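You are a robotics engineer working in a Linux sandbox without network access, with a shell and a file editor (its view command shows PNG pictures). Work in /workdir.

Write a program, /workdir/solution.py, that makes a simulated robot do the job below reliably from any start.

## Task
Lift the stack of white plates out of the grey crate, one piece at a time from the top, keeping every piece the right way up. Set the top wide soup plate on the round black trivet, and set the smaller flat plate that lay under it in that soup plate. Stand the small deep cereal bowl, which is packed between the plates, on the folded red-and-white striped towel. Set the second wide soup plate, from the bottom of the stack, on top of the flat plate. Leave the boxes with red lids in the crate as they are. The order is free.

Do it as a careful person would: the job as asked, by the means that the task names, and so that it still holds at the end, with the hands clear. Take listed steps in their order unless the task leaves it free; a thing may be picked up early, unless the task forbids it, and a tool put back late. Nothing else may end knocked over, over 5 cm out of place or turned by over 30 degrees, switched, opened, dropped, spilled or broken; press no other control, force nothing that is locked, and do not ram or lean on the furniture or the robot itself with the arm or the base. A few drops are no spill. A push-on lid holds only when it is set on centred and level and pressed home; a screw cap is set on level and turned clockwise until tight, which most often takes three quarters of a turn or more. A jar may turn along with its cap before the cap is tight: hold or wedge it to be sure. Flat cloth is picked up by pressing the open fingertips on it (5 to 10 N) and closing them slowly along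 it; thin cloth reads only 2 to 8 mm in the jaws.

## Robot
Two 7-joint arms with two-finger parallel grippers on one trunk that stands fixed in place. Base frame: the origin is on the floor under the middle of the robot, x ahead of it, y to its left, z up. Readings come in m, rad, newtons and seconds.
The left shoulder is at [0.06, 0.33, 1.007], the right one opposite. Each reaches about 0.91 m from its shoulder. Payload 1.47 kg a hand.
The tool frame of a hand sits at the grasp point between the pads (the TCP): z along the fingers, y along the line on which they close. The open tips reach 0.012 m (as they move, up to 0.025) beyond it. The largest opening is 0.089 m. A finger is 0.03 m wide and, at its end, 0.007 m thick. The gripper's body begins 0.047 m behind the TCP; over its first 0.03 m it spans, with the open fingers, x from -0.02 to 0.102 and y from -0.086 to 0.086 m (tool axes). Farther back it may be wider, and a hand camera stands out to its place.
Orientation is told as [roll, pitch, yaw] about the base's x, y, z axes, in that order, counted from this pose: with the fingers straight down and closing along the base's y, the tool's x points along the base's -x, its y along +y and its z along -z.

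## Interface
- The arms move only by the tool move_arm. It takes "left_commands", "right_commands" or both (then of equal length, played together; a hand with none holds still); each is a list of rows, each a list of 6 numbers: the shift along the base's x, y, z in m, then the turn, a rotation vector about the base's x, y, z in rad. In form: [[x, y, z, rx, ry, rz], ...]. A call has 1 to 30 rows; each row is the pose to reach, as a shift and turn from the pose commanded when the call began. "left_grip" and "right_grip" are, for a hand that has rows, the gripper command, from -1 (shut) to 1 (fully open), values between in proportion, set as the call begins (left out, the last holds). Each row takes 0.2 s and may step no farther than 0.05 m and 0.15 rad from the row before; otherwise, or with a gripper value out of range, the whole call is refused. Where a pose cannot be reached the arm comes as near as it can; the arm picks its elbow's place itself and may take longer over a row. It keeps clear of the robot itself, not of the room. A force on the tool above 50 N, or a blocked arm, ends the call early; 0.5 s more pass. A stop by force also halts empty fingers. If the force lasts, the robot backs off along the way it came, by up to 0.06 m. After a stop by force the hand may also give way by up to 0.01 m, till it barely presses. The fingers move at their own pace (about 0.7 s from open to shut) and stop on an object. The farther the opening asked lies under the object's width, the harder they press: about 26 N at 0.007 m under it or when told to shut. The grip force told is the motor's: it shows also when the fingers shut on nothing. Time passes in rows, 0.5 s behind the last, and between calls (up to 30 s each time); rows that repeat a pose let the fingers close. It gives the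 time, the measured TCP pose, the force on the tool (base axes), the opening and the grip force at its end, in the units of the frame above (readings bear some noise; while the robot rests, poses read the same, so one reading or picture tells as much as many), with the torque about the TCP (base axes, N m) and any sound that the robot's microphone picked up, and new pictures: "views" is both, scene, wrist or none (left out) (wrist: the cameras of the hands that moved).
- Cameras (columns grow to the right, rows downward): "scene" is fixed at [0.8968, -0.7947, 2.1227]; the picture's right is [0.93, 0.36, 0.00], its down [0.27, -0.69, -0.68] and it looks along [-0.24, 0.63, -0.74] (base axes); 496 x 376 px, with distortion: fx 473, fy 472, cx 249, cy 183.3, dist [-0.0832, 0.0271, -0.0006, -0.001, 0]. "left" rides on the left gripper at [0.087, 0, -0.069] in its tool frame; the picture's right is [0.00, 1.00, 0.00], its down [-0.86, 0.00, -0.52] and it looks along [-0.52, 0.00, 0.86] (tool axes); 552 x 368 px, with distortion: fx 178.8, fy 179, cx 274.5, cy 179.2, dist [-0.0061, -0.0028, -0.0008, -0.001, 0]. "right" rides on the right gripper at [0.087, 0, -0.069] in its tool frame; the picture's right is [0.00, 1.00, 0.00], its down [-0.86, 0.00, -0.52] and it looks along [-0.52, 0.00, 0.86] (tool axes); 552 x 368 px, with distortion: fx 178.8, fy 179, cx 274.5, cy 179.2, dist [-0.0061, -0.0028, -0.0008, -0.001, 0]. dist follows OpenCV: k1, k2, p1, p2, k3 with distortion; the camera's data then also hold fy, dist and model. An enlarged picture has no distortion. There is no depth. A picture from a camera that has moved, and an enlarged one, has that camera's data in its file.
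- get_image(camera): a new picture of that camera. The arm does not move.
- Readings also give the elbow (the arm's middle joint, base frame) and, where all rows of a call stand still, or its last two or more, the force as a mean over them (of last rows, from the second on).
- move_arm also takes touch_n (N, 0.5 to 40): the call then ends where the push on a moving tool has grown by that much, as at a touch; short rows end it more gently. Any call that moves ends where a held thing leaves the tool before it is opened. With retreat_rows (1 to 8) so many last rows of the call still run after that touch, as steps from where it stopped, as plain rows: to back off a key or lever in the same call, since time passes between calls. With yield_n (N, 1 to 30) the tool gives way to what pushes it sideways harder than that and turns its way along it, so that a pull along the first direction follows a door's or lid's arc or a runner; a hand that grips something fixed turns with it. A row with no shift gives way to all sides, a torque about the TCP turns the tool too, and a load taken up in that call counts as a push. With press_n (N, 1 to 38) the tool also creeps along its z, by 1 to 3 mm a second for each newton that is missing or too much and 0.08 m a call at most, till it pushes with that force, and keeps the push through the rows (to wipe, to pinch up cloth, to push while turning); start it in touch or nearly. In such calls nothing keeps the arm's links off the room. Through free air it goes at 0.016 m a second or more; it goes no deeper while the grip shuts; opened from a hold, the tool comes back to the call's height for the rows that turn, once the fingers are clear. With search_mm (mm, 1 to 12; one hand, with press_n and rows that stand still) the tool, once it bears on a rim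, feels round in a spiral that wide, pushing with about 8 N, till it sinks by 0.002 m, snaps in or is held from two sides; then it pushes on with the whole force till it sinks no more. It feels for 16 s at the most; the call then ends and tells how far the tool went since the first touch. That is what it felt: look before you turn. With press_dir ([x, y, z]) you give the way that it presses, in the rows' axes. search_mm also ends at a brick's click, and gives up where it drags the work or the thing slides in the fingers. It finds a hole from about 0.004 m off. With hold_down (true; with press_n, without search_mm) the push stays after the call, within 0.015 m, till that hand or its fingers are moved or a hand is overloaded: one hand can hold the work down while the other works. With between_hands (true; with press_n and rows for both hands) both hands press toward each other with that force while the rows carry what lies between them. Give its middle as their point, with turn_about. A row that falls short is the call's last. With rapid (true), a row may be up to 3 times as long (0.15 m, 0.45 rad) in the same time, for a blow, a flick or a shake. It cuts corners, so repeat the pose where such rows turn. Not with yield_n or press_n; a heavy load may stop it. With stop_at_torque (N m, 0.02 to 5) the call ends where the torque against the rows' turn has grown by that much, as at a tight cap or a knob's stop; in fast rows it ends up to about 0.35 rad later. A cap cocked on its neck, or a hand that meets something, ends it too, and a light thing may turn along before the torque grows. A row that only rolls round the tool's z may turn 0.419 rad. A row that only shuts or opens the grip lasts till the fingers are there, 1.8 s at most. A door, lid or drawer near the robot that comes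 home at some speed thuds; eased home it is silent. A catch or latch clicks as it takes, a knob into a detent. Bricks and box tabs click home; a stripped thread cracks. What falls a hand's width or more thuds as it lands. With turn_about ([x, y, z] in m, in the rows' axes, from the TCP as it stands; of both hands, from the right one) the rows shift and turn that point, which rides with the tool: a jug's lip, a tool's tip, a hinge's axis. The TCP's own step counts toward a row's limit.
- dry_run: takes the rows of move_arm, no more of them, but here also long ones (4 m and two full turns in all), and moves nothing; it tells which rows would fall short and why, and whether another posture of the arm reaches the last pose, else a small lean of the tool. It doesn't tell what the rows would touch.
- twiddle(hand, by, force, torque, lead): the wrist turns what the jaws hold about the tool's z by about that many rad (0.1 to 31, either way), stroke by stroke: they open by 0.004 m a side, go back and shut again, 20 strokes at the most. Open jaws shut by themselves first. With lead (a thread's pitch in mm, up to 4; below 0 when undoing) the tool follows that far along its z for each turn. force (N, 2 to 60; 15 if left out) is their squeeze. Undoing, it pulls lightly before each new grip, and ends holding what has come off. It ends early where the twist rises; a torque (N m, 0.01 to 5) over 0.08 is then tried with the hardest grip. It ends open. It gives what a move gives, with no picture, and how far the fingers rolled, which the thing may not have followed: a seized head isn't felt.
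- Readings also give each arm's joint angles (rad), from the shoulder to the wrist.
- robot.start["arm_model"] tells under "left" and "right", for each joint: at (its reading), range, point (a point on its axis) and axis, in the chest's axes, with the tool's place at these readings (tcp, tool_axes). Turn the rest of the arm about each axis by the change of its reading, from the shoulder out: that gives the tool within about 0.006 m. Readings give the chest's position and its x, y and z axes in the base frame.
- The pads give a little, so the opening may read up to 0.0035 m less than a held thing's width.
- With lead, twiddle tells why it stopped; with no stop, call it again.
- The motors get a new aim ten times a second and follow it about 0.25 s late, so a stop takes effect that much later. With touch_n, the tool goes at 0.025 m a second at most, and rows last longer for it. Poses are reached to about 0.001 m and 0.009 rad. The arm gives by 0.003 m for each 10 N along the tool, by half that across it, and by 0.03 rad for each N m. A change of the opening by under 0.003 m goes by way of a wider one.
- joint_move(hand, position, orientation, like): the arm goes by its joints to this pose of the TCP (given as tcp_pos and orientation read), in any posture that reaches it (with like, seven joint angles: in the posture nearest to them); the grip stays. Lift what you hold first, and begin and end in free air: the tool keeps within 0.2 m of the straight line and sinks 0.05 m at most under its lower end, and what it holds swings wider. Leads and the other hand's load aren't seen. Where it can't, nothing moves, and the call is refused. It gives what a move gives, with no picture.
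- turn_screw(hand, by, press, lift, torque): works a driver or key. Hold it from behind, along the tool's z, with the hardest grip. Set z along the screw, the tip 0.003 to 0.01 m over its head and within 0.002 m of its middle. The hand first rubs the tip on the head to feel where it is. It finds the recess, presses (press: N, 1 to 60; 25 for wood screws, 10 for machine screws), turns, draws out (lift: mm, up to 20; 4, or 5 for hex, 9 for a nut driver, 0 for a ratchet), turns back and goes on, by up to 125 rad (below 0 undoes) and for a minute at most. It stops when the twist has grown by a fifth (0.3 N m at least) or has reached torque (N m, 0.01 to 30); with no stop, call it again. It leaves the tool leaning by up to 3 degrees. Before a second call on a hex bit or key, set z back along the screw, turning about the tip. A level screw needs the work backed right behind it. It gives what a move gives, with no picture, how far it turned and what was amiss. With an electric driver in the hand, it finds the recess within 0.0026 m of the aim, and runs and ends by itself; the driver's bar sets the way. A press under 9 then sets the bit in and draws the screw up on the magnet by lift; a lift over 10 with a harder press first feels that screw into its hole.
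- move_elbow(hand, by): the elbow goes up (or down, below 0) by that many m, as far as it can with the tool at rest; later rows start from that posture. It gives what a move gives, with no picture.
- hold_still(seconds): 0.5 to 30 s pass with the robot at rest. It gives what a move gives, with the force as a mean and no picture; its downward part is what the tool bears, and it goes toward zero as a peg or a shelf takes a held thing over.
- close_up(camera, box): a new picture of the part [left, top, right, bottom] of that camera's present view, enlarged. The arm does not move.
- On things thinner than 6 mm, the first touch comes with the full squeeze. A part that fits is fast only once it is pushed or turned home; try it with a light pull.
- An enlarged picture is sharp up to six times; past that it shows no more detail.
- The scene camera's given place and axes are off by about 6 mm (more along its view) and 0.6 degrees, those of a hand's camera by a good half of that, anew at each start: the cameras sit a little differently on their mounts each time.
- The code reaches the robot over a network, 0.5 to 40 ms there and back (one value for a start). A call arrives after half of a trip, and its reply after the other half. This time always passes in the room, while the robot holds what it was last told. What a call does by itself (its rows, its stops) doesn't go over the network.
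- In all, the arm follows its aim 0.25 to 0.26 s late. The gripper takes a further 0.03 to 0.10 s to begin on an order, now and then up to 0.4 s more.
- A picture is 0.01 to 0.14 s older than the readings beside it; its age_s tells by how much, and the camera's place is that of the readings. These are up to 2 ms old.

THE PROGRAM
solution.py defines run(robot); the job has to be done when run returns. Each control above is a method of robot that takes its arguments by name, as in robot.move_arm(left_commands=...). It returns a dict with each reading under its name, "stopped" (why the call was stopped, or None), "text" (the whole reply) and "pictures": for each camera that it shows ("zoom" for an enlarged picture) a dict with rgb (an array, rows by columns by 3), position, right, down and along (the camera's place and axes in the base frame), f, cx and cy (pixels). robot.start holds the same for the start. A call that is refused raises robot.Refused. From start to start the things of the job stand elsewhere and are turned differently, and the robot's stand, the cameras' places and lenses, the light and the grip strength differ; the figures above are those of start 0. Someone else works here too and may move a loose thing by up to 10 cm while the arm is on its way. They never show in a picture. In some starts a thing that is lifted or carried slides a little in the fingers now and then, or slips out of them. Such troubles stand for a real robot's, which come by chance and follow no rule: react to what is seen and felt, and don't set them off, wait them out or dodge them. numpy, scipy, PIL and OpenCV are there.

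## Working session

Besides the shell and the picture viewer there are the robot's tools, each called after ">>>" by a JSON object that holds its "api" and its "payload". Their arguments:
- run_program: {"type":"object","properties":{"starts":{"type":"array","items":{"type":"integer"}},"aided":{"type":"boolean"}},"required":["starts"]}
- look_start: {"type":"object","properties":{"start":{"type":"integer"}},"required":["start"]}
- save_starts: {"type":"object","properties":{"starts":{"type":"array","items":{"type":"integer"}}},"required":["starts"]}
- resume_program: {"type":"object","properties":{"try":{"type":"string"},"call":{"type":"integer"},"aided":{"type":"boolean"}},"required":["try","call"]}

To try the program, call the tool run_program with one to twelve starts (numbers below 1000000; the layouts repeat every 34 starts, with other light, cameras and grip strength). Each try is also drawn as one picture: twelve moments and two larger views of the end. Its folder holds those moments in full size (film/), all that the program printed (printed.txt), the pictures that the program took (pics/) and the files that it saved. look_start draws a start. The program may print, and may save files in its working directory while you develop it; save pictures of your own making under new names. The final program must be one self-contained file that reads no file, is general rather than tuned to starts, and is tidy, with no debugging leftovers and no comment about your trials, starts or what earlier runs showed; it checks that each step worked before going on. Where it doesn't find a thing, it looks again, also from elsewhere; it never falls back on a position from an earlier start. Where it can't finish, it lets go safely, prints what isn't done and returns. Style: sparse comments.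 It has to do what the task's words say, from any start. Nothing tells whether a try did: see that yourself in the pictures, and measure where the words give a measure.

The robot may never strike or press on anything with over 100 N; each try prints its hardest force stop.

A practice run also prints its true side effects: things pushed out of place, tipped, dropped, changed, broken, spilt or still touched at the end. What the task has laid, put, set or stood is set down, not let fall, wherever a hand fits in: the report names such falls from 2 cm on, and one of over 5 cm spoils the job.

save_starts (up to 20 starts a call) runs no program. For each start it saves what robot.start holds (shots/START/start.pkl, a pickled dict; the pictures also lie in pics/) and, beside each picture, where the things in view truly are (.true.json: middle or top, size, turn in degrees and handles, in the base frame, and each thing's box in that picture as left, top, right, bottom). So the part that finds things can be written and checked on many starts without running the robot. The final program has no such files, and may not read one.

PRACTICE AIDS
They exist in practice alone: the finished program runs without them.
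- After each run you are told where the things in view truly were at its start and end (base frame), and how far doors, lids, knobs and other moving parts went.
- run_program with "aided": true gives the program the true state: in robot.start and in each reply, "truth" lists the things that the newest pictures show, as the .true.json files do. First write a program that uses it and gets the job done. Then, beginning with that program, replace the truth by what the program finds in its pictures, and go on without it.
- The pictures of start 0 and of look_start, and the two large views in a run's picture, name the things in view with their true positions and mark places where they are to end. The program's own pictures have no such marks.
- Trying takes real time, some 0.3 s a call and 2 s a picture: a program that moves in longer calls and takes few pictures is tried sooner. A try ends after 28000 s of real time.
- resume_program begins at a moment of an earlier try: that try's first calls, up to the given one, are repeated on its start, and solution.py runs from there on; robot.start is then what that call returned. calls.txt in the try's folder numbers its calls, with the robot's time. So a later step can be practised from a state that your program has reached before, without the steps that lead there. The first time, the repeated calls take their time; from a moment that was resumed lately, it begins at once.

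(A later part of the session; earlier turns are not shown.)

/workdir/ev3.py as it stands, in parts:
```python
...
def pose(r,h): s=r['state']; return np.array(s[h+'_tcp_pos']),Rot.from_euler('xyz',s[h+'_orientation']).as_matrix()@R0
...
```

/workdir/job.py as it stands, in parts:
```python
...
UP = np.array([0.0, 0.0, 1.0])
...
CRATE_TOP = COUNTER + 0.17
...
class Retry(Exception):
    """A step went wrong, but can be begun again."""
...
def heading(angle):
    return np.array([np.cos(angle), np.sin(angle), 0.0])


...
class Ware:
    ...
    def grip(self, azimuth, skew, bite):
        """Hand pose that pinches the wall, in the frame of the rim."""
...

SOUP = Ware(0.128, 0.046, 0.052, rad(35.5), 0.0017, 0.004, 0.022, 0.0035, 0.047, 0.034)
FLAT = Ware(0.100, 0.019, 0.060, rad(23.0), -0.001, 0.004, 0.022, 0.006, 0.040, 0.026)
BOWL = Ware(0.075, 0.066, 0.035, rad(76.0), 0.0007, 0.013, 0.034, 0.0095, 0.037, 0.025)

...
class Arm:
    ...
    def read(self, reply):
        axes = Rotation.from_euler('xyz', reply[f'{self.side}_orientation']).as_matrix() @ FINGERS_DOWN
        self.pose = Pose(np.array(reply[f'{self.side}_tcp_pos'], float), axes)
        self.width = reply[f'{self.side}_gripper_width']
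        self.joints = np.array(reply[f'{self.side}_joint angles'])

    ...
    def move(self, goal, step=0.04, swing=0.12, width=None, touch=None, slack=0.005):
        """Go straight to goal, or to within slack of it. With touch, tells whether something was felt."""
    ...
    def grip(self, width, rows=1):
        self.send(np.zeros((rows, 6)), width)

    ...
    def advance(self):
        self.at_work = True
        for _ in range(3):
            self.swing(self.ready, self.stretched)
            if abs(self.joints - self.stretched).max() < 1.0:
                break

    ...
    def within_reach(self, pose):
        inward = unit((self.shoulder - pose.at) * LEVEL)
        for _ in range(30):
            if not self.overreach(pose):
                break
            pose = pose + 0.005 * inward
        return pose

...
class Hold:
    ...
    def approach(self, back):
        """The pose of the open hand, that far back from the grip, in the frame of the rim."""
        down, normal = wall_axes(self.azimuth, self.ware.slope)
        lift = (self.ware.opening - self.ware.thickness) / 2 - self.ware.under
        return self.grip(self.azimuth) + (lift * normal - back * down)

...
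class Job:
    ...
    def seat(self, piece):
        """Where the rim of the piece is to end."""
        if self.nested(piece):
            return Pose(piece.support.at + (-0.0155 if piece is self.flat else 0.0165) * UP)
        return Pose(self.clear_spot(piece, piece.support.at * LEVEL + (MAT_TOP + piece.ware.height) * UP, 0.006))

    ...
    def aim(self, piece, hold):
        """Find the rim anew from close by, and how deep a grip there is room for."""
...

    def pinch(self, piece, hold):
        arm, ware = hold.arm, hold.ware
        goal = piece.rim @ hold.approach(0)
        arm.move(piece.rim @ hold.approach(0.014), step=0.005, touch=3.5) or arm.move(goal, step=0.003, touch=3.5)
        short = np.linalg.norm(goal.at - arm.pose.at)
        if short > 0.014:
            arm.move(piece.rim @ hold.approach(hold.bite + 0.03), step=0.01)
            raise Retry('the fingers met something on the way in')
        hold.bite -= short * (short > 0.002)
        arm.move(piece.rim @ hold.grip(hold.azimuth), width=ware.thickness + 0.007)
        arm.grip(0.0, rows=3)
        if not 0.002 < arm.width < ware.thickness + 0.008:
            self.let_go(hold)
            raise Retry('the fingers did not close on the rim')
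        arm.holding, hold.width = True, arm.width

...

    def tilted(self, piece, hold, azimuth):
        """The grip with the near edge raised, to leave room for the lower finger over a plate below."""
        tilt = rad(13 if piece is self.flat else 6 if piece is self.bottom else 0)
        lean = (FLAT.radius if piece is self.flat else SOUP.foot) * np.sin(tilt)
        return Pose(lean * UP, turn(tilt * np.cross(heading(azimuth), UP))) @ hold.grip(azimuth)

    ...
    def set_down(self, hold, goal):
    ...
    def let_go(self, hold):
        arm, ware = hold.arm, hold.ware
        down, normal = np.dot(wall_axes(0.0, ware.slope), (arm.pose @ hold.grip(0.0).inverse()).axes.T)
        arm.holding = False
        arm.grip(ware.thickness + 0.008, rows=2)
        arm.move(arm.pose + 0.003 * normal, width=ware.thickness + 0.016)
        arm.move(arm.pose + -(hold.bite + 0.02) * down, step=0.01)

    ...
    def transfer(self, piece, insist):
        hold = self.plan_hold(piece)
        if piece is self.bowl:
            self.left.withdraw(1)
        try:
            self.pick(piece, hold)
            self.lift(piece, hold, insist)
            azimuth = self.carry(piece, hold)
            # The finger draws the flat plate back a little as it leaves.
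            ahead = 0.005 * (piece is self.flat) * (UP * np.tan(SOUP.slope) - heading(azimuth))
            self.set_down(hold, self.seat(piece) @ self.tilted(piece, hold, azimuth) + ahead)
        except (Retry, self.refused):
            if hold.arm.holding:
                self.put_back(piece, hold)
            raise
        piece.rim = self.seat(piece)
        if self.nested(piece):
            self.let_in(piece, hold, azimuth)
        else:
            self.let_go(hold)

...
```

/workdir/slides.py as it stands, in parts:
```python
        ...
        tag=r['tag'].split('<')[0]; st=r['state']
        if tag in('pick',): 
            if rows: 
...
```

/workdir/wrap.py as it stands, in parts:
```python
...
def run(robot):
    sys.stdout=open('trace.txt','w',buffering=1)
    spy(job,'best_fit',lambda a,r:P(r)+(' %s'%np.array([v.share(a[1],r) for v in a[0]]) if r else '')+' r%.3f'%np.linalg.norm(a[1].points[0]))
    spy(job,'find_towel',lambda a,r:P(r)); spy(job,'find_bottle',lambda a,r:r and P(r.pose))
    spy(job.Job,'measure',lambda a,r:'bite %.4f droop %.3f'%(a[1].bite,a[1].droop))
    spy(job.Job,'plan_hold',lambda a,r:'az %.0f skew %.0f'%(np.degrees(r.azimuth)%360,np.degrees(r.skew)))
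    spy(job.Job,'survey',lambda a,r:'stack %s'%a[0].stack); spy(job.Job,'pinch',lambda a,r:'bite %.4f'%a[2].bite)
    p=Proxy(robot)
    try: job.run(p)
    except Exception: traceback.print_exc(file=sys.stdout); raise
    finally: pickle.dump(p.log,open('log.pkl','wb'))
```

View /workdir/view/a.png

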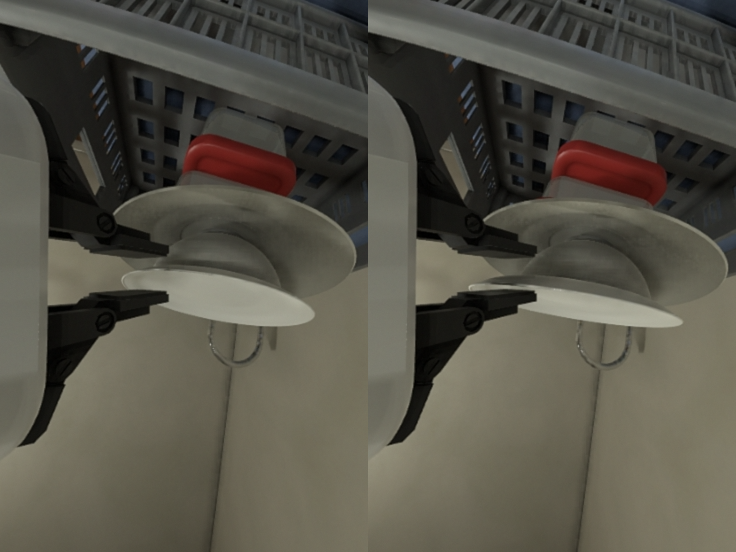

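```bash
cd /workdir; python3 - <<'E'
s=open('job.py').read()
def rep(a,b,n=1):
    global s
    assert s.count(a)==n,(a,s.count(a))
    s=s.replace(a,b)
def between(a,b,new):
    global s
    i=s.index(a); j=s.index(b,i)
    s=s[:i]+new+s[j:]
rep("0.022, 0.0035, 0.047, 0.034)","0.022, 0.0035, 0.041, 0.032)")
rep("0.034, 0.0095, 0.037, 0.025)","0.034, 0.0105, 0.032, 0.022)")
between("    def pinch(self","    def tilted(",'''    def grasp(self, piece, hold):
        arm, ware = hold.arm, hold.ware
        above = piece.rim @ hold.approach(hold.bite + 0.05) + 0.04 * UP
        if above.at[2] < CRATE_TOP + 0.1:
            arm.move(arm.within_reach(above + (CRATE_TOP + 0.15 - above.at[2]) * UP), slack=0.03)
        arm.move(arm.within_reach(above), width=ware.opening, slack=0.02)
        for gap in (0.015, 0.003):
            self.aim(piece, hold)
            arm.move(piece.rim @ hold.approach(hold.bite + gap), step=0.02)
        goal = piece.rim @ hold.approach(0)
        if arm.move(goal, step=0.004, touch=3.5):
            short = np.linalg.norm(goal.at - arm.pose.at)
            if short > 0.012:
                arm.move(piece.rim @ hold.approach(hold.bite + 0.03), step=0.01)
                raise Retry('the fingers met something on the way in')
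            hold.bite -= short
        arm.move(piece.rim @ hold.grip(hold.azimuth) + 0.001 * UP, width=ware.thickness + 0.007)
        arm.grip(0.0, rows=3)
        if not 0.002 < arm.width < ware.thickness + 0.008:
            self.let_go(hold)
            raise Retry('the fingers did not close on the rim')
        arm.holding, hold.width = True, arm.width

    def draw_out(self, piece, hold):
        """Shift the flat plate on the bowl, so that it juts out far enough for a deep grip."""
        arm = hold.arm
        shift = (FLAT.bite - hold.bite) * heading(hold.azimuth)
        arm.move(arm.pose + 0.008 * UP, step=0.004)
        arm.move(arm.pose + shift, step=0.006)
        arm.move(arm.pose + -0.018 * UP, step=0.002, touch=2)
        self.let_go(hold)
        piece.rim += shift

    def pick(self, piece, hold):
        hold.arm.advance()
        self.grasp(piece, hold)
        for _ in range(2):
            if piece is self.flat and hold.bite < FLAT.bite - 0.007:
                self.draw_out(piece, hold)
                self.grasp(piece, hold)

''')
rep('''            # The finger draws the flat plate back a little as it leaves.
            ahead = 0.005 * (piece is self.flat) * (UP * np.tan(SOUP.slope) - heading(azimuth))
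            self.set_down(hold, self.seat(piece) @ self.tilted(piece, hold, azimuth) + ahead)
''','''            self.set_down(hold, self.seat(piece) @ self.tilted(piece, hold, azimuth))
''')
open('job.py','w').write(s)
w=open('wrap.py').read()
w=w.replace("job.Job,'pinch'","job.Job,'grasp'")
open('wrap.py','w').write(w)
t=open('slides.py').read()
t=t.replace("if tag in('pick',):","if tag in('pick','aim'):")
open('slides.py','w').write(t)
E
python3 -c "import job"
```

```text
(no output)
```

>>> {"api": "run_program", "payload": {"starts": [3,4,6,8,9,22,11,15,16,19,20,21], "aided": true}}

```text
start 3: the program ran to its end; ended at 249 s after 178 calls; force stops 0; side effects: none; picture: runs/018_start3/film.png
truly, at the start (base frame, m): striped soup bowl middle [0.759, -0.125, 1.188], turned 0.0 degrees; trivet middle [0.885, 0.237, 0.919], turned -175.0 degrees; side plate middle [0.75, -0.13, 1.168], turned 0.0 degrees; cereal bowl middle [0.75, -0.13, 1.129], turned 0.0 degrees; folded tea towel middle [0.638, 0.204, 0.918], turned 121.0 degrees; striped soup bowl middle [0.75, -0.13, 1.113], turned 0.0 degrees
truly, at the end (base frame, m): striped soup bowl middle [0.886, 0.235, 0.952], turned -22.0 degrees; trivet middle [0.885, 0.237, 0.919], turned -175.0 degrees; side plate middle [0.878, 0.242, 0.95], turned 16.0 degrees; cereal bowl middle [0.625, 0.21, 0.961], turned 24.0 degrees; folded tea towel middle [0.638, 0.204, 0.918], turned 121.0 degrees; striped soup bowl middle [0.887, 0.233, 0.969], turned 42.0 degrees
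truly, parts that move: top sink unit drawer slides from 0 (shut) to 475 (open) mm: 0 at the start, 0 to 0 on the way, 0 at the end; second sink unit drawer slides from 0 (shut) to 475 (open) mm: 0 at the start, 0 to 0 on the way, 0 at the end

start 4: the program ran to its end; ended at 251 s after 177 calls; force stops 0; side effects: none; picture: runs/018_start4/film.png
truly, at the start (base frame, m): striped soup bowl middle [0.759, -0.125, 1.188], turned 0.0 degrees; trivet middle [0.869, 0.176, 0.919], turned 15.0 degrees; side plate middle [0.75, -0.13, 1.168], turned 0.0 degrees; cereal bowl middle [0.75, -0.13, 1.129], turned 0.0 degrees; folded tea towel middle [0.624, 0.231, 0.918], turned 73.0 degrees; striped soup bowl middle [0.75, -0.13, 1.113], turned 0.0 degrees
truly, at the end (base frame, m): striped soup bowl middle [0.872, 0.173, 0.952], turned -26.0 degrees; trivet middle [0.869, 0.176, 0.919], turned 15.0 degrees; side plate middle [0.863, 0.181, 0.95], turned 12.0 degrees; cereal bowl middle [0.621, 0.236, 0.961], turned 21.0 degrees; folded tea towel middle [0.624, 0.231, 0.918], turned 73.0 degrees; striped soup bowl middle [0.874, 0.175, 0.969], turned 33.0 degrees
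truly, parts that move: top sink unit drawer slides from 0 (shut) to 475 (open) mm: 0 at the start, 0 to 0 on the way, 0 at the end; second sink unit drawer slides from 0 (shut) to 475 (open) mm: 0 at the start, 0 to 0 on the way, 0 at the end

start 6: the program ran to its end; ended at 488 s after 342 calls; force stops 0; side effects: soup bowl was dropped, not set down; picture: runs/018_start6/film.png
truly, at the start (base frame, m): striped soup bowl middle [0.809, -0.125, 1.188], turned 0.0 degrees; trivet middle [0.893, 0.163, 0.919], turned 165.0 degrees; side plate middle [0.8, -0.13, 1.168], turned 0.0 degrees; cereal bowl middle [0.8, -0.13, 1.129], turned 0.0 degrees; folded tea towel middle [0.655, 0.178, 0.918], turned 110.0 degrees; striped soup bowl middle [0.8, -0.13, 1.113], turned 0.0 degrees
truly, at the end (base frame, m): striped soup bowl middle [0.902, 0.145, 0.952], turned -29.0 degrees; trivet middle [0.893, 0.163, 0.919], turned 165.0 degrees; side plate middle [0.908, 0.143, 0.949], turned 5.0 degrees; cereal bowl middle [0.626, 0.175, 0.961], turned 45.0 degrees; folded tea towel middle [0.637, 0.173, 0.918], turned 114.0 degrees; striped soup bowl middle [0.802, 0.48, 0.874], turned 24.0 degrees
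truly, parts that move: top sink unit drawer slides from 0 (shut) to 475 (open) mm: 0 at the start, 0 to 0 on the way, 0 at the end; second sink unit drawer slides from 0 (shut) to 475 (open) mm: 0 at the start, 0 to 0 on the way, 0 at the end

start 8: the program ran to its end; ended at 246 s after 176 calls; force stops 0; side effects: none; picture: runs/018_start8/film.png
truly, at the start (base frame, m): striped soup bowl middle [0.709, -0.125, 1.188], turned 0.0 degrees; trivet middle [0.799, 0.158, 0.919], turned -171.0 degrees; side plate middle [0.7, -0.13, 1.168], turned 0.0 degrees; cereal bowl middle [0.7, -0.13, 1.129], turned 0.0 degrees; folded tea towel middle [0.554, 0.141, 0.918], turned 155.0 degrees; striped soup bowl middle [0.7, -0.13, 1.113], turned 0.0 degrees
truly, at the end (base frame, m): striped soup bowl middle [0.8, 0.157, 0.952], turned -27.0 degrees; trivet middle [0.799, 0.158, 0.919], turned -171.0 degrees; side plate middle [0.792, 0.167, 0.95], turned 10.0 degrees; cereal bowl middle [0.551, 0.147, 0.961], turned 15.0 degrees; folded tea towel middle [0.554, 0.141, 0.918], turned 155.0 degrees; striped soup bowl middle [0.8, 0.157, 0.969], turned 36.0 degrees; oblong box lid middle [0.7, -0.13, 1.081], turned 0.0 degrees
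truly, parts that move: second sink unit drawer slides from 0 (shut) to 475 (open) mm: 0 at the start, 0 to 0 on the way, 0 at the end; top sink unit drawer slides from 0 (shut) to 475 (open) mm: 0 at the start, 0 to 0 on the way, 0 at the end

start 9: the program ran to its end; ended at 260 s after 180 calls; force stops 0; side effects: none; picture: runs/018_start9/film.png
truly, at the start (base frame, m): striped soup bowl middle [0.759, -0.125, 1.188], turned 0.0 degrees; trivet middle [0.915, 0.233, 0.919], turned -170.0 degrees; side plate middle [0.75, -0.13, 1.168], turned 0.0 degrees; cereal bowl middle [0.75, -0.13, 1.129], turned 0.0 degrees; folded tea towel middle [0.616, 0.177, 0.918], turned 62.0 degrees; striped soup bowl middle [0.75, -0.13, 1.113], turned 0.0 degrees
truly, at the end (base frame, m): striped soup bowl middle [0.9, 0.232, 0.952], turned -21.0 degrees; trivet middle [0.915, 0.233, 0.919], turned -170.0 degrees; side plate middle [0.89, 0.24, 0.95], turned 17.0 degrees; cereal bowl middle [0.612, 0.188, 0.961], turned 35.0 degrees; folded tea towel middle [0.616, 0.177, 0.918], turned 62.0 degrees; striped soup bowl middle [0.899, 0.233, 0.969], turned 41.0 degrees
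truly, parts that move: top sink unit drawer slides from 0 (shut) to 475 (open) mm: 0 at the start, 0 to 0 on the way, 0 at the end; second sink unit drawer slides from 0 (shut) to 475 (open) mm: 0 at the start, 0 to 0 on the way, 0 at the end

start 22: the program ran to its end; ended at 307 s after 209 calls; force stops 0; side effects: none; picture: runs/018_start22/film.png
truly, at the start (base frame, m): striped soup bowl middle [0.759, -0.125, 1.188], turned 0.0 degrees; trivet middle [0.809, 0.228, 0.919], turned 91.0 degrees; side plate middle [0.75, -0.13, 1.168], turned 0.0 degrees; cereal bowl middle [0.75, -0.13, 1.129], turned 0.0 degrees; folded tea towel middle [0.597, 0.224, 0.918], turned -101.0 degrees; striped soup bowl middle [0.75, -0.13, 1.113], turned 0.0 degrees
truly, at the end (base frame, m): striped soup bowl middle [0.808, 0.225, 0.952], turned -23.0 degrees; trivet middle [0.809, 0.228, 0.919], turned 91.0 degrees; side plate middle [0.797, 0.234, 0.95], turned 14.0 degrees; cereal bowl middle [0.585, 0.23, 0.961], turned 31.0 degrees; folded tea towel middle [0.597, 0.224, 0.918], turned -101.0 degrees; striped soup bowl middle [0.806, 0.228, 0.97], turned 42.0 degrees
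truly, parts that move: top sink unit drawer slides from 0 (shut) to 475 (open) mm: 0 at the start, 0 to 0 on the way, 0 at the end; second sink unit drawer slides from 0 (shut) to 475 (open) mm: 0 at the start, 0 to 0 on the way, 0 at the end

start 11: the program ran to its end; ended at 264 s after 180 calls; force stops 0; side effects: none; picture: runs/018_start11/film.png
truly, at the start (base frame, m): striped soup bowl middle [0.759, -0.175, 1.188], turned 0.0 degrees; trivet middle [0.851, 0.179, 0.919], turned 114.0 degrees; side plate middle [0.75, -0.18, 1.168], turned 0.0 degrees; cereal bowl middle [0.75, -0.18, 1.129], turned 0.0 degrees; folded tea towel middle [0.597, 0.12, 0.918], turned 25.0 degrees; striped soup bowl middle [0.75, -0.18, 1.113], turned 0.0 degrees
truly, at the end (base frame, m): striped soup bowl middle [0.852, 0.175, 0.952], turned -24.0 degrees; trivet middle [0.851, 0.179, 0.919], turned 114.0 degrees; side plate middle [0.842, 0.183, 0.95], turned 16.0 degrees; cereal bowl middle [0.591, 0.132, 0.961], turned 35.0 degrees; folded tea towel middle [0.597, 0.12, 0.918], turned 25.0 degrees; striped soup bowl middle [0.851, 0.179, 0.969], turned 36.0 degrees
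truly, parts that move: top sink unit drawer slides from 0 (shut) to 475 (open) mm: 0 at the start, 0 to 0 on the way, 0 at the end; second sink unit drawer slides from 0 (shut) to 475 (open) mm: 0 at the start, 0 to 0 on the way, 0 at the end

start 15: the program ran to its end; ended at 270 s after 181 calls; force stops 0; side effects: none; picture: runs/018_start15/film.png
truly, at the start (base frame, m): striped soup bowl middle [0.759, -0.075, 1.188], turned 0.0 degrees; trivet middle [0.824, 0.249, 0.919], turned -96.0 degrees; side plate middle [0.75, -0.08, 1.168], turned 0.0 degrees; cereal bowl middle [0.75, -0.08, 1.129], turned 0.0 degrees; folded tea towel middle [0.596, 0.254, 0.918], turned -110.0 degrees; striped soup bowl middle [0.75, -0.08, 1.113], turned 0.0 degrees
truly, at the end (base frame, m): striped soup bowl middle [0.826, 0.25, 0.952], turned -24.0 degrees; trivet middle [0.824, 0.249, 0.919], turned -96.0 degrees; side plate middle [0.815, 0.257, 0.95], turned 16.0 degrees; cereal bowl middle [0.589, 0.261, 0.961], turned 27.0 degrees; folded tea towel middle [0.596, 0.254, 0.918], turned -110.0 degrees; striped soup bowl middle [0.826, 0.25, 0.969], turned 43.0 degrees
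truly, parts that move: top sink unit drawer slides from 0 (shut) to 475 (open) mm: 0 at the start, 0 to 0 on the way, 0 at the end; second sink unit drawer slides from 0 (shut) to 475 (open) mm: 0 at the start, 0 to 0 on the way, 0 at the end

start 16: the program ran to its end; ended at 257 s after 180 calls; force stops 0; side effects: none; picture: runs/018_start16/film.png
truly, at the start (base frame, m): striped soup bowl middle [0.759, -0.175, 1.188], turned 0.0 degrees; trivet middle [0.858, 0.19, 0.919], turned 18.0 degrees; side plate middle [0.75, -0.18, 1.168], turned 0.0 degrees; cereal bowl middle [0.75, -0.18, 1.129], turned 0.0 degrees; folded tea towel middle [0.632, 0.184, 0.918], turned 2.0 degrees; striped soup bowl middle [0.75, -0.18, 1.113], turned 0.0 degrees
truly, at the end (base frame, m): striped soup bowl middle [0.858, 0.186, 0.952], turned -24.0 degrees; trivet middle [0.858, 0.19, 0.919], turned 18.0 degrees; side plate middle [0.847, 0.194, 0.95], turned 16.0 degrees; cereal bowl middle [0.627, 0.195, 0.961], turned 32.0 degrees; folded tea towel middle [0.632, 0.184, 0.918], turned 2.0 degrees; striped soup bowl middle [0.858, 0.191, 0.969], turned 37.0 degrees
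truly, parts that move: top sink unit drawer slides from 0 (shut) to 475 (open) mm: 0 at the start, 0 to 0 on the way, 0 at the end; second sink unit drawer slides from 0 (shut) to 475 (open) mm: 0 at the start, 0 to 0 on the way, 0 at the end

start 19: the program ran to its end; ended at 254 s after 180 calls; force stops 0; side effects: none; picture: runs/018_start19/film.png
truly, at the start (base frame, m): striped soup bowl middle [0.759, -0.075, 1.188], turned 0.0 degrees; trivet middle [0.831, 0.223, 0.919], turned -160.0 degrees; side plate middle [0.75, -0.08, 1.168], turned 0.0 degrees; cereal bowl middle [0.75, -0.08, 1.129], turned 0.0 degrees; folded tea towel middle [0.606, 0.185, 0.918], turned 93.0 degrees; striped soup bowl middle [0.75, -0.08, 1.113], turned 0.0 degrees
truly, at the end (base frame, m): striped soup bowl middle [0.834, 0.221, 0.952], turned -25.0 degrees; trivet middle [0.831, 0.223, 0.919], turned -160.0 degrees; side plate middle [0.825, 0.227, 0.95], turned 14.0 degrees; cereal bowl middle [0.595, 0.189, 0.961], turned 8.0 degrees; folded tea towel middle [0.606, 0.185, 0.918], turned 93.0 degrees; striped soup bowl middle [0.836, 0.223, 0.969], turned 41.0 degrees
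truly, parts that move: top sink unit drawer slides from 0 (shut) to 475 (open) mm: 0 at the start, 0 to 0 on the way, 0 at the end; second sink unit drawer slides from 0 (shut) to 475 (open) mm: 0 at the start, 0 to 0 on the way, 0 at the end

start 20: the program ran to its end; ended at 310 s after 206 calls; force stops 0; side effects: none; picture: runs/018_start20/film.png
truly, at the start (base frame, m): striped soup bowl middle [0.759, -0.175, 1.188], turned 0.0 degrees; trivet middle [0.874, 0.133, 0.919], turned -87.0 degrees; side plate middle [0.75, -0.18, 1.168], turned 0.0 degrees; cereal bowl middle [0.75, -0.18, 1.129], turned 0.0 degrees; folded tea towel middle [0.6, 0.121, 0.918], turned -67.0 degrees; striped soup bowl middle [0.75, -0.18, 1.113], turned 0.0 degrees
truly, at the end (base frame, m): striped soup bowl middle [0.875, 0.131, 0.952], turned -27.0 degrees; trivet middle [0.874, 0.133, 0.919], turned -87.0 degrees; side plate middle [0.867, 0.138, 0.95], turned 14.0 degrees; cereal bowl middle [0.596, 0.124, 0.961], turned 34.0 degrees; folded tea towel middle [0.6, 0.121, 0.918], turned -67.0 degrees; striped soup bowl middle [0.876, 0.133, 0.969], turned 33.0 degrees
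truly, parts that move: top sink unit drawer slides from 0 (shut) to 475 (open) mm: 0 at the start, 0 to 0 on the way, 0 at the end; second sink unit drawer slides from 0 (shut) to 475 (open) mm: 0 at the start, 0 to 0 on the way, 0 at the end

start 21: the program ran to its end; ended at 261 s after 176 calls; force stops 0; side effects: none; picture: runs/018_start21/film.png
truly, at the start (base frame, m): striped soup bowl middle [0.809, -0.125, 1.188], turned 0.0 degrees; trivet middle [0.893, 0.218, 0.919], turned -9.0 degrees; side plate middle [0.8, -0.13, 1.168], turned 0.0 degrees; cereal bowl middle [0.8, -0.13, 1.129], turned 0.0 degrees; folded tea towel middle [0.66, 0.246, 0.918], turned 100.0 degrees; striped soup bowl middle [0.8, -0.13, 1.113], turned 0.0 degrees
truly, at the end (base frame, m): striped soup bowl middle [0.899, 0.212, 0.952], turned -22.0 degrees; trivet middle [0.893, 0.218, 0.919], turned -9.0 degrees; side plate middle [0.895, 0.217, 0.949], turned 16.0 degrees; cereal bowl middle [0.653, 0.248, 0.961], turned 21.0 degrees; folded tea towel middle [0.66, 0.246, 0.918], turned 100.0 degrees; striped soup bowl middle [0.897, 0.212, 0.969], turned 23.0 degrees
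truly, parts that move: top sink unit drawer slides from 0 (shut) to 475 (open) mm: 0 at the start, 0 to 0 on the way, 0 at the end; second sink unit drawer slides from 0 (shut) to 475 (open) mm: 0 at the start, 0 to 0 on the way, 0 at the end
```

```bash
cd /workdir; python3 summ.py 018; python3 slides.py '018_*' | cut -c1-420
```

```text
018_start3 top  2/t0 flat 11/t4 last  2/t4 bowl 14/t0 | 41-41-41-41 37-37-37-44 32-32-32-32 41-41-41-41 | 
018_start4 top  4/t0 flat 12/t5 last  3/t5 bowl  6/t0 | 41-41-41-41 38-38-44-44 32-32-32-39 41-41-46-46 | 
018_start6 top 330/t0 flat 353/t3 last 350/t0 bowl 11/t0 | 41-41-41-41 39-39-44-44 37-37v9-32-20 41-41   41v18 41v19 30v30-38v30-38v31-38v31  32-36v14-36v16-36 | Trying the second soup plate again: it slipped out of the fingers. Trying the second soup plate again: it is not where it was. Trying the second soup plate again: the fingers met something on the way in. Trying the second soup plate again: it slid in the fingers. Trying the second soup plate again: it slid in the fingers. Trying the second soup plate again: there is nothing under it. Trying the second soup plate again: the fingers met something on the way in. moved ['folded tea towel'] 
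018_start8 top  1/t0 flat 13/t5 last  0/t5 bowl  7/t0 | 41-36-32-32 37-37-37-37 32-32-32-32 41-41-41-33 | 
018_start9 top 15/t0 flat 13/t5 last  1/t5 bowl 12/t0 | 36-36-36-36 38-38-48-41 32-32-32-40v11 41-41-36-36 | pop, pop snap, snap 
018_start11 top  4/t0 flat 13/t5 last  4/t5 bowl 13/t0 | 41-36-36-41 41-41-41-41 32-32-32-43 41-41-41-41 | pop snap 
018_start15 top  2/t0 flat 13/t5 last  0/t5 bowl 10/t0 | 41-41-41-41 37-37-44-44 32-32-32-32 41-41-36-36 | 
018_start16 top  4/t0 flat 14/t5 last  5/t5 bowl 12/t0 | 41-41-37-37 38-38-38-38 32-32-32v9-36v12 41-41-41-41 | pop, pop snap, snap 
018_start19 top  4/t0 flat 11/t5 last  3/t5 bowl 12/t0 | 47-47-38-31 36-36-44-44 32v11-32v12-32v12-32v14 41-41-41-41 | 
018_start20 top  2/t0 flat 11/t4 last  2/t4 bowl  5/t0 | 46-46-40-40 39-39-39-39 32-14 32-32-32-36v9 41-41-41-41 | Trying the cereal bowl again: it slid in the fingers. 
018_start21 top  8/t0 flat  6/t3 last  2/t3 bowl  7/t0 | 41-36-41-48 38-38-43-43 32-32-32-32 41-41-41-41 | 
018_start22 top  3/t0 flat 14/t6 last  4/t6 bowl 13/t0 | 47-47-40-40 37-37-37-37 32-26-33v13-38v16 41 41-41-33-33 | Trying the second soup plate again: it slipped out of the fingers. 
018_start11 side p F27 [-0. 28. 83.] t6 w5 @118 [-0. 28. 83.] t15 w5 @122 [-0. 28. 83.] t15 w5 @127 [-0. 28. 83.] t15 w5 @131
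018_start15 side p F26 [ 2. 28. 81.] t7 w4 @115 [ 2. 28. 81.] t15 w4 @119 [ 1. 28. 79.] t15 w4 @123 [ 2. 28. 79.] t16 w4 @127
018_start15 stripe F26 [  3.  54. 100.] t2 w5 @235 [  3.  54. 100.] t7 w5 @238 [ -1.  55. 106.] t6 w4 @242 [ -0.  55. 105.] t6 w4 @246
018_start16 side p F21 [-1. 27. 83.] t8 w5 @112 [-2. 26. 85.] t16 w6 @115 [-1. 25. 84.] t17 w6 @120 [-1. 26. 83.] t16 w6 @122
018_start19 stripe F26 [ -0.  55. 100.] t0 w4 @50 [ -0.  55. 100.] t1 w4 @52 [ -1.  55. 107.] t0 w4 @57 [ -1.  54. 110.] t0 w4 @60
018_start19 side p F27 [-1. 27. 85.] t6 w5 @113 [-2. 28. 85.] t15 w5 @116 [ 2. 27. 81.] t16 w4 @121 [ 1. 28. 81.] t15 w4 @124
018_start19 cereal F28 [-19.  58.  42.] t7 w14 @165 [-19.  58.  42.] t8 w14 @168 [-20.  58.  42.] t8 w14 @172 [-20.  58.  43.] t8 w14 @175
018_start20 side p F28 [-1. 28. 84.] t7 w5 @115 [-1. 28. 83.] t15 w5 @119 [-1. 28. 83.] t15 w5 @124 [-1. 28. 83.] t15 w5 @127
018_start21 side p F26 [ 2. 28. 82.] t7 w4 @118 [ 1. 28. 82.] t15 w4 @121 [ 1. 28. 82.] t15 w4 @125 [ 2. 27. 81.] t15 w4 @129
018_start22 side p F26 [ 3. 27. 84.] t7 w5 @118 [ 2. 28. 84.] t15 w5 @120 [ 3. 27. 85.] t16 w5 @125 [ 2. 28. 85.] t16 w5 @128
018_start22 cereal F28 [-19.  58.  41.] t6 w14 @172 [-19.  59.  41.] t7 w14 @175 [-19.  59.  43.] t8 w14 @179 [-19.  58.  43.] t8 w14 @182
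018_start22 stripe F27 [  5.  53. 101.] t2 w5 @274 [  5.  53. 102.] t7 w5 @277 [  2.  55. 111.] t6 w4 @281 [  0.  54. 111.] t6 w4 @284
018_start3 side p F24 [ 2. 28. 83.] t6 w4 @108 [ 3. 28. 83.] t15 w4 @111 [ 3. 28. 83.] t15 w4 @116 [-0. 27. 80.] t16 w4 @119
018_start4 side p F22 [ 1. 28. 81.] t7 w4 @106 [ 1. 28. 81.] t15 w5 @109 [ 3. 28. 80.] t15 w4 @114 [ 3. 27. 81.] t15 w4 @118
018_start6 side p F26 [ 2. 28. 82.] t7 w5 @108 [ 2. 28. 82.] t15 w5 @112 [ 0. 28. 79.] t15 w5 @116 [-0. 28. 79.] t15 w5 @119
018_start6 stripe F28 [  0.  44. 106.] t8 w8 @288
018_start6 stripe F28 [  1.  43. 107.] t8 w9 @331
018_start6 stripe F3 [  0.  33. 112.] t11 w14 @373 [ -0.  34. 113.] t18 w11 @377 [ -0.  34. 113.] t17 w11 @380 [  1.  34. 112.] t18 w11 @383
018_start6 cereal F28 [-20.  61.  36.] t2 w14 @451 [-22.  59.  40.] t8 w14 @455 [-21.  58.  40.] t9 w14 @457 [-21.  58.  40.] t9 w14 @460
018_start8 stripe F27 [-2. 54. 99.] t2 w4 @48 [-2. 55. 99.] t2 w4 @51 [ -1.  55. 108.] t2 w4 @56 [ -1.  54. 108.] t2 w4 @59
018_start8 side p F26 [-0. 27. 81.] t6 w5 @111 [-0. 28. 82.] t14 w5 @114 [ 2. 28. 82.] t16 w5 @118 [ 2. 28. 82.] t15 w5 @122
018_start8 stripe F26 [  2.  55. 101.] t2 w4 @215 [  1.  55. 101.] t6 w4 @218 [  1.  55. 101.] t6 w4 @222 [  0.  55. 107.] t6 w4 @226
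018_start9 side p F27 [-1. 28. 83.] t7 w5 @113 [-2. 27. 83.] t15 w5 @116 [-2. 27. 82.] t15 w5 @121 [-2. 27. 83.] t15 w5 @124
018_start9 stripe F27 [  0.  54. 101.] t2 w5 @226 [ -0.  54. 100.] t6 w5 @229 [ -2.  55. 107.] t6 w4 @234 [ -3.  54. 107.] t7 w4 @238
```

```bash
cd /workdir; cut -c1-170 runs/018_start6/trace.txt | grep -E "^[0-9]+ [0-9]+ . (lift|carry|set_down|put_back|grip<grasp|rise<put)|Trying|Stopped|measure|plan_hold|grasp bite" | sed -e 's/ q \[.*\] / /' -e "s/{'stopped in row \([0-9]*\).*': '\(.\{18\}\).*/STOP \1 \2/" | head -130
```

```text
   ~ plan_hold az 165 skew 0
23 46 l grip<grasp [0.7007, -0.0947, 1.202] F [1.6, 0.2, -0.5] T0.23 w 0.0047 
   ~ grasp bite 0.0410
24 48 l lift [0.6988, -0.0945, 1.2373] F [-0.2, 0.7, -5.3] T0.57 w 0.0041 
   ~ measure bite 0.0410 droop 0.003
27 50 l lift [0.6622, -0.0703, 1.3121] F [-0.5, 0.1, -6.5] T0.60 w 0.0041 
   ~ measure bite 0.0410 droop 0.003
30 55 l carry [0.8055, 0.2389, 1.2274] F [-0.5, 0.7, -5.2] T0.58 w 0.0041 
   ~ measure bite 0.0410 droop 0.004
33 58 l carry [0.8086, 0.2374, 1.0798] F [0.2, -0.2, -4.6] T0.65 w 0.0041 
   ~ measure bite 0.0410 droop 0.001
36 61 l carry [0.8035, 0.238, 0.9905] F [-0.6, 0.2, -5.9] T0.60 w 0.0041 
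37 62 l set_down [0.8049, 0.2334, 0.985] F [0.0, 0.3, -6.4] T0.60 w 0.0041 
38 64 l set_down [0.8051, 0.2324, 0.9675] F [-0.1, 0.2, -1.9] T0.39 w 0.0041 STOP 8 the force on the t
   ~ plan_hold az 128 skew 0
58 89 l grip<grasp [0.7346, -0.05, 1.181] F [-1.2, 0.2, 0.1] T0.33 w 0.0044 
   ~ grasp bite 0.0193
72 107 l grip<grasp [0.7324, -0.0492, 1.1813] F [0.1, 0.7, 0.6] T0.22 w 0.0046 
   ~ grasp bite 0.0387
73 108 l lift [0.7328, -0.0473, 1.2168] F [0.2, -0.5, -4.1] T0.30 w 0.0046 
   ~ measure bite 0.0387 droop 0.004
76 112 l lift [0.6716, -0.0196, 1.324] F [-0.3, -0.2, -2.4] T0.27 w 0.0046 
   ~ measure bite 0.0387 droop 0.004
79 116 l carry [0.7878, 0.2201, 1.2534] F [-0.6, 0.4, -2.8] T0.23 w 0.0046 
   ~ measure bite 0.0439 droop 0.005
82 119 l carry [0.8306, 0.2092, 1.1094] F [0.4, 0.3, -3.5] T0.27 w 0.0046 
   ~ measure bite 0.0439 droop 0.005
85 122 l carry [0.8334, 0.2121, 1.0225] F [0.0, 0.5, -3.8] T0.27 w 0.0046 
86 123 l set_down [0.8331, 0.2089, 1.0134] F [-0.1, -0.1, -3.2] T0.27 w 0.0046 
87 125 l set_down [0.834, 0.2097, 0.9967] F [-1.4, 2.1, -2.2] T0.12 w 0.0046 STOP 8 the force on the t
   ~ plan_hold az 147 skew 35
111 158 r grip<grasp [0.7365, -0.0963, 1.1508] F [0.6, -0.6, 0.2] T0.06 w 0.0135 
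   ~ grasp bite 0.0320
112 160 r lift [0.7372, -0.0954, 1.1867] F [0.5, 0.1, -3.5] T0.22 w 0.0135 
   ~ measure bite 0.0374 droop 0.003
115 162 r lift [0.6933, -0.1115, 1.2622] F [-1.0, -0.6, -3.2] T0.23 w 0.0135 
   ~ measure bite 0.0374 droop 0.009
118 167 r carry [0.5506, 0.1446, 1.2389] F [0.2, -0.5, -3.2] T0.21 w 0.0135 
   ~ measure bite 0.0323 droop 0.005
122 170 r carry [0.5754, 0.164, 1.1024] F [-0.1, -0.3, -2.9] T0.24 w 0.0135 
   ~ measure bite 0.0203 droop 0.001
126 172 r carry [0.5763, 0.1688, 1.022] F [-0.6, 0.2, -3.6] T0.22 w 0.0135 
127 173 r set_down [0.5763, 0.1677, 1.0159] F [-0.4, 0.1, -2.6] T0.22 w 0.0135 
128 176 r set_down [0.5754, 0.1668, 0.9889] F [0.1, 0.3, -1.6] T0.13 w 0.0135 STOP 12 the force on the t
   ~ plan_hold az 116 skew 0
149 212 l grip<grasp [0.7491, -0.0294, 1.1267] F [0.8, 0.5, -0.8] T0.25 w 0.0058 
   ~ grasp bite 0.0410
150 213 l lift [0.7491, -0.0287, 1.1613] F [-0.2, 0.4, -5.1] T0.59 w 0.0058 
   ~ measure bite 0.0410 droop 0.001
153 217 l lift [0.6822, 0.0045, 1.2552] F [0.1, -0.2, -4.4] T0.57 w 0.0054 
   ~ measure bite 0.0410 droop 0.003
156 221 l carry [0.7628, 0.2438, 1.2655] F [0.2, 0.5, -0.4] T0.01 w 0.0 STOP 11 the held thing lef
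Trying the second soup plate again: it slipped out of the fingers.
   ~ plan_hold az 128 skew 0
Trying the second soup plate again: it is not where it was.
   ~ plan_hold az 139 skew 0
Trying the second soup plate again: the fingers met something on the way in.
   ~ plan_hold az 139 skew 0
198 286 l grip<grasp [0.8247, 0.2146, 0.9678] F [-0.4, -0.5, -1.2] T0.11 w 0.0085 
   ~ grasp bite 0.0410
199 288 l lift [0.8228, 0.2153, 1.001] F [0.5, 0.8, -8.2] T0.71 w 0.0085 
   ~ measure bite 0.0410 droop 0.018
202 290 l set_down<put_back [0.8238, 0.2154, 1.002] F [0.5, 2.0, -7.9] T0.97 w 0.009 
203 291 l set_down<put_back [0.8234, 0.2148, 0.9972] F [0.2, 0.8, -8.6] T0.90 w 0.009 STOP 3 the force on the t
204 293 l set_down<put_back [0.8247, 0.2145, 0.9789] F [0.0, -0.1, -5.6] T0.56 w 0.0088 STOP 9 the force on the t
205 294 l set_down<put_back [0.8252, 0.2143, 0.978] F [-0.9, -0.8, -5.4] T0.38 w 0.0088 STOP 2 the force on the t
206 295 l set_down<put_back [0.8255, 0.2145, 0.9771] F [1.3, -0.7, -5.4] T0.37 w 0.0088 STOP 3 the force on the t
207 296 l set_down<put_back [0.8247, 0.2145, 0.9747] F [0.5, 0.2, -3.6] T0.13 w 0.0088 STOP 3 the force on the t
Trying the second soup plate again: it slid in the fingers.
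   ~ plan_hold az 139 skew 0
226 329 l grip<grasp [0.8235, 0.2139, 0.9675] F [2.8, -1.1, 2.3] T0.13 w 0.0083 
   ~ grasp bite 0.0410
227 331 l lift [0.8229, 0.2147, 1.0] F [-0.1, -0.3, -8.5] T0.89 w 0.009 
   ~ measure bite 0.0410 droop 0.019
230 333 l set_down<put_back [0.825, 0.2145, 1.0047] F [0.4, -0.4, -8.9] T0.93 w 0.009 
231 336 l set_down<put_back [0.825, 0.2156, 0.9811] F [-0.1, 0.1, -6.0] T0.66 w 0.0087 STOP 11 the force on the t
232 337 l set_down<put_back [0.8251, 0.2147, 0.9787] F [0.3, -0.3, -6.2] T0.44 w 0.0087 STOP 3 the force on the t
233 338 l set_down<put_back [0.8251, 0.2142, 0.9786] F [0.4, -2.2, -5.8] T0.25 w 0.0087 STOP 3 the force on the t
234 339 l set_down<put_back [0.8255, 0.2147, 0.9788] F [1.3, -0.9, -5.4] T0.21 w 0.0087 STOP 3 the force on the t
235 340 l set_down<put_back [0.8249, 0.2151, 0.9787] F [0.4, -0.6, -3.7] T0.22 w 0.0087 STOP 2 the force on the t
Trying the second soup plate again: it slid in the fingers.
   ~ plan_hold az 139 skew 0
254 372 l grip<grasp [0.8248, 0.2142, 0.9672] F [1.8, -1.8, 0.1] T0.13 w 0.0086 
   ~ grasp bite 0.0410
255 373 l lift [0.8244, 0.2157, 1.0007] F [-0.8, 1.7, -2.7] T0.05 w 0.0145 
   ~ measure bite 0.0295 droop 0.030
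258 377 l lift [0.7727, 0.2215, 1.2361] F [0.3, 0.3, -8.0] T0.92 w 0.0111 
   ~ measure bite 0.0378 droop 0.030
261 380 l carry [0.7617, 0.2432, 1.2689] F [-0.3, 0.0, -7.4] T0.91 w 0.0111 
   ~ measure bite 0.0378 droop 0.031
264 383 l carry [0.8018, 0.2415, 1.1434] F [0.5, -0.3, -8.3] T0.90 w 0.0111 
   ~ measure bite 0.0378 droop 0.031
267 386 l carry [0.8054, 0.2386, 1.0635] F [0.0, 0.0, -7.9] T0.88 w 0.0111 
268 387 l set_down [0.8028, 0.2294, 1.0517] F [0.8, -0.4, -8.9] T0.89 w 0.0111 
269 392 l set_down [0.8044, 0.2278, 0.9838] F [-0.8, 0.2, -6.6] T0.74 w 0.0039 
270 393 l set_down<put_back [0.8041, 0.2273, 0.982] F [0.6, 0.0, -7.3] T0.74 w 0.0039 STOP 3 the force on the t
271 394 l set_down<put_back [0.8048, 0.2278, 0.9803] F [0.6, -0.3, -7.2] T0.78 w 0.0039 STOP 3 the force on the t
272 395 l set_down<put_back [0.8062, 0.2257, 0.9772] F [0.9, -0.5, -5.3] T0.61 w 0.0039 STOP 3 the force on the t
273 396 l set_down<put_back [0.8058, 0.226, 0.9761] F [0.1, -0.2, -6.7] T0.63 w 0.0039 STOP 3 the force on the t
274 398 l set_down<put_back [0.8077, 0.2254, 0.9742] F [0.3, 0.6, -6.4] T0.67 w 0.0039 STOP 3 the force on the t
Trying the second soup plate again: there is nothing under it.
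   ~ plan_hold az 139 skew 0
Trying the second soup plate again: the fingers met something on the way in.
   ~ plan_hold az 194 skew 35
311 450 r grip<grasp [0.5529, 0.1524, 0.9814] F [-0.6, -0.7, 1.1] T0.16 w 0.0142 
   ~ grasp bite 0.0320
312 451 r lift [0.5517, 0.1531, 1.0155] F [-0.4, 0.2, -3.2] T0.21 w 0.0142 
   ~ measure bite 0.0320 droop 0.002
315 455 r lift [0.5373, 0.1371, 1.2238] F [0.0, 0.0, -3.2] T0.23 w 0.0142 
   ~ measure bite 0.0363 droop 0.014
318 457 r carry [0.5425, 0.1337, 1.2406] F [0.4, -0.1, -4.1] T0.23 w 0.0142 
   ~ measure bite 0.0363 droop 0.016
322 460 r carry [0.5626, 0.1584, 1.1059] F [-0.3, 0.5, -3.1] T0.23 w 0.0142 
   ~ measure bite 0.0363 droop 0.000
326 462 r carry [0.5613, 0.1575, 1.0069] F [-0.5, 0.1, -3.0] T0.26 w 0.0142 
327 463 r set_down [0.5613, 0.1584, 0.9991] F [0.9, 0.2, -2.9] T0.24 w 0.0142 
328 464 r set_down [0.5604, 0.1586, 0.9949] F [-0.7, 0.8, -1.1] T0.15 w 0.0142 STOP 3 the force on the t
329 465 r set_down [0.5608, 0.1585, 0.9945] F [-0.7, -0.2, -1.2] T0.11 w 0.0142 STOP 3 the force on the t
330 466 r set_down [0.5603, 0.1585, 0.9936] F [0.1, 0.5, -1.9] T0.19 w 0.0142 STOP 2 the force on the t
331 467 r set_down [0.5607, 0.1583, 0.9926] F [-0.6, -0.5, -2.9] T0.13 w 0.0142 STOP 2 the force on the t
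332 468 r set_down [0.56, 0.1574, 0.9908] F [-1.6, -0.4, -2.1] T0.16 w 0.0142 STOP 3 the force on the t
```

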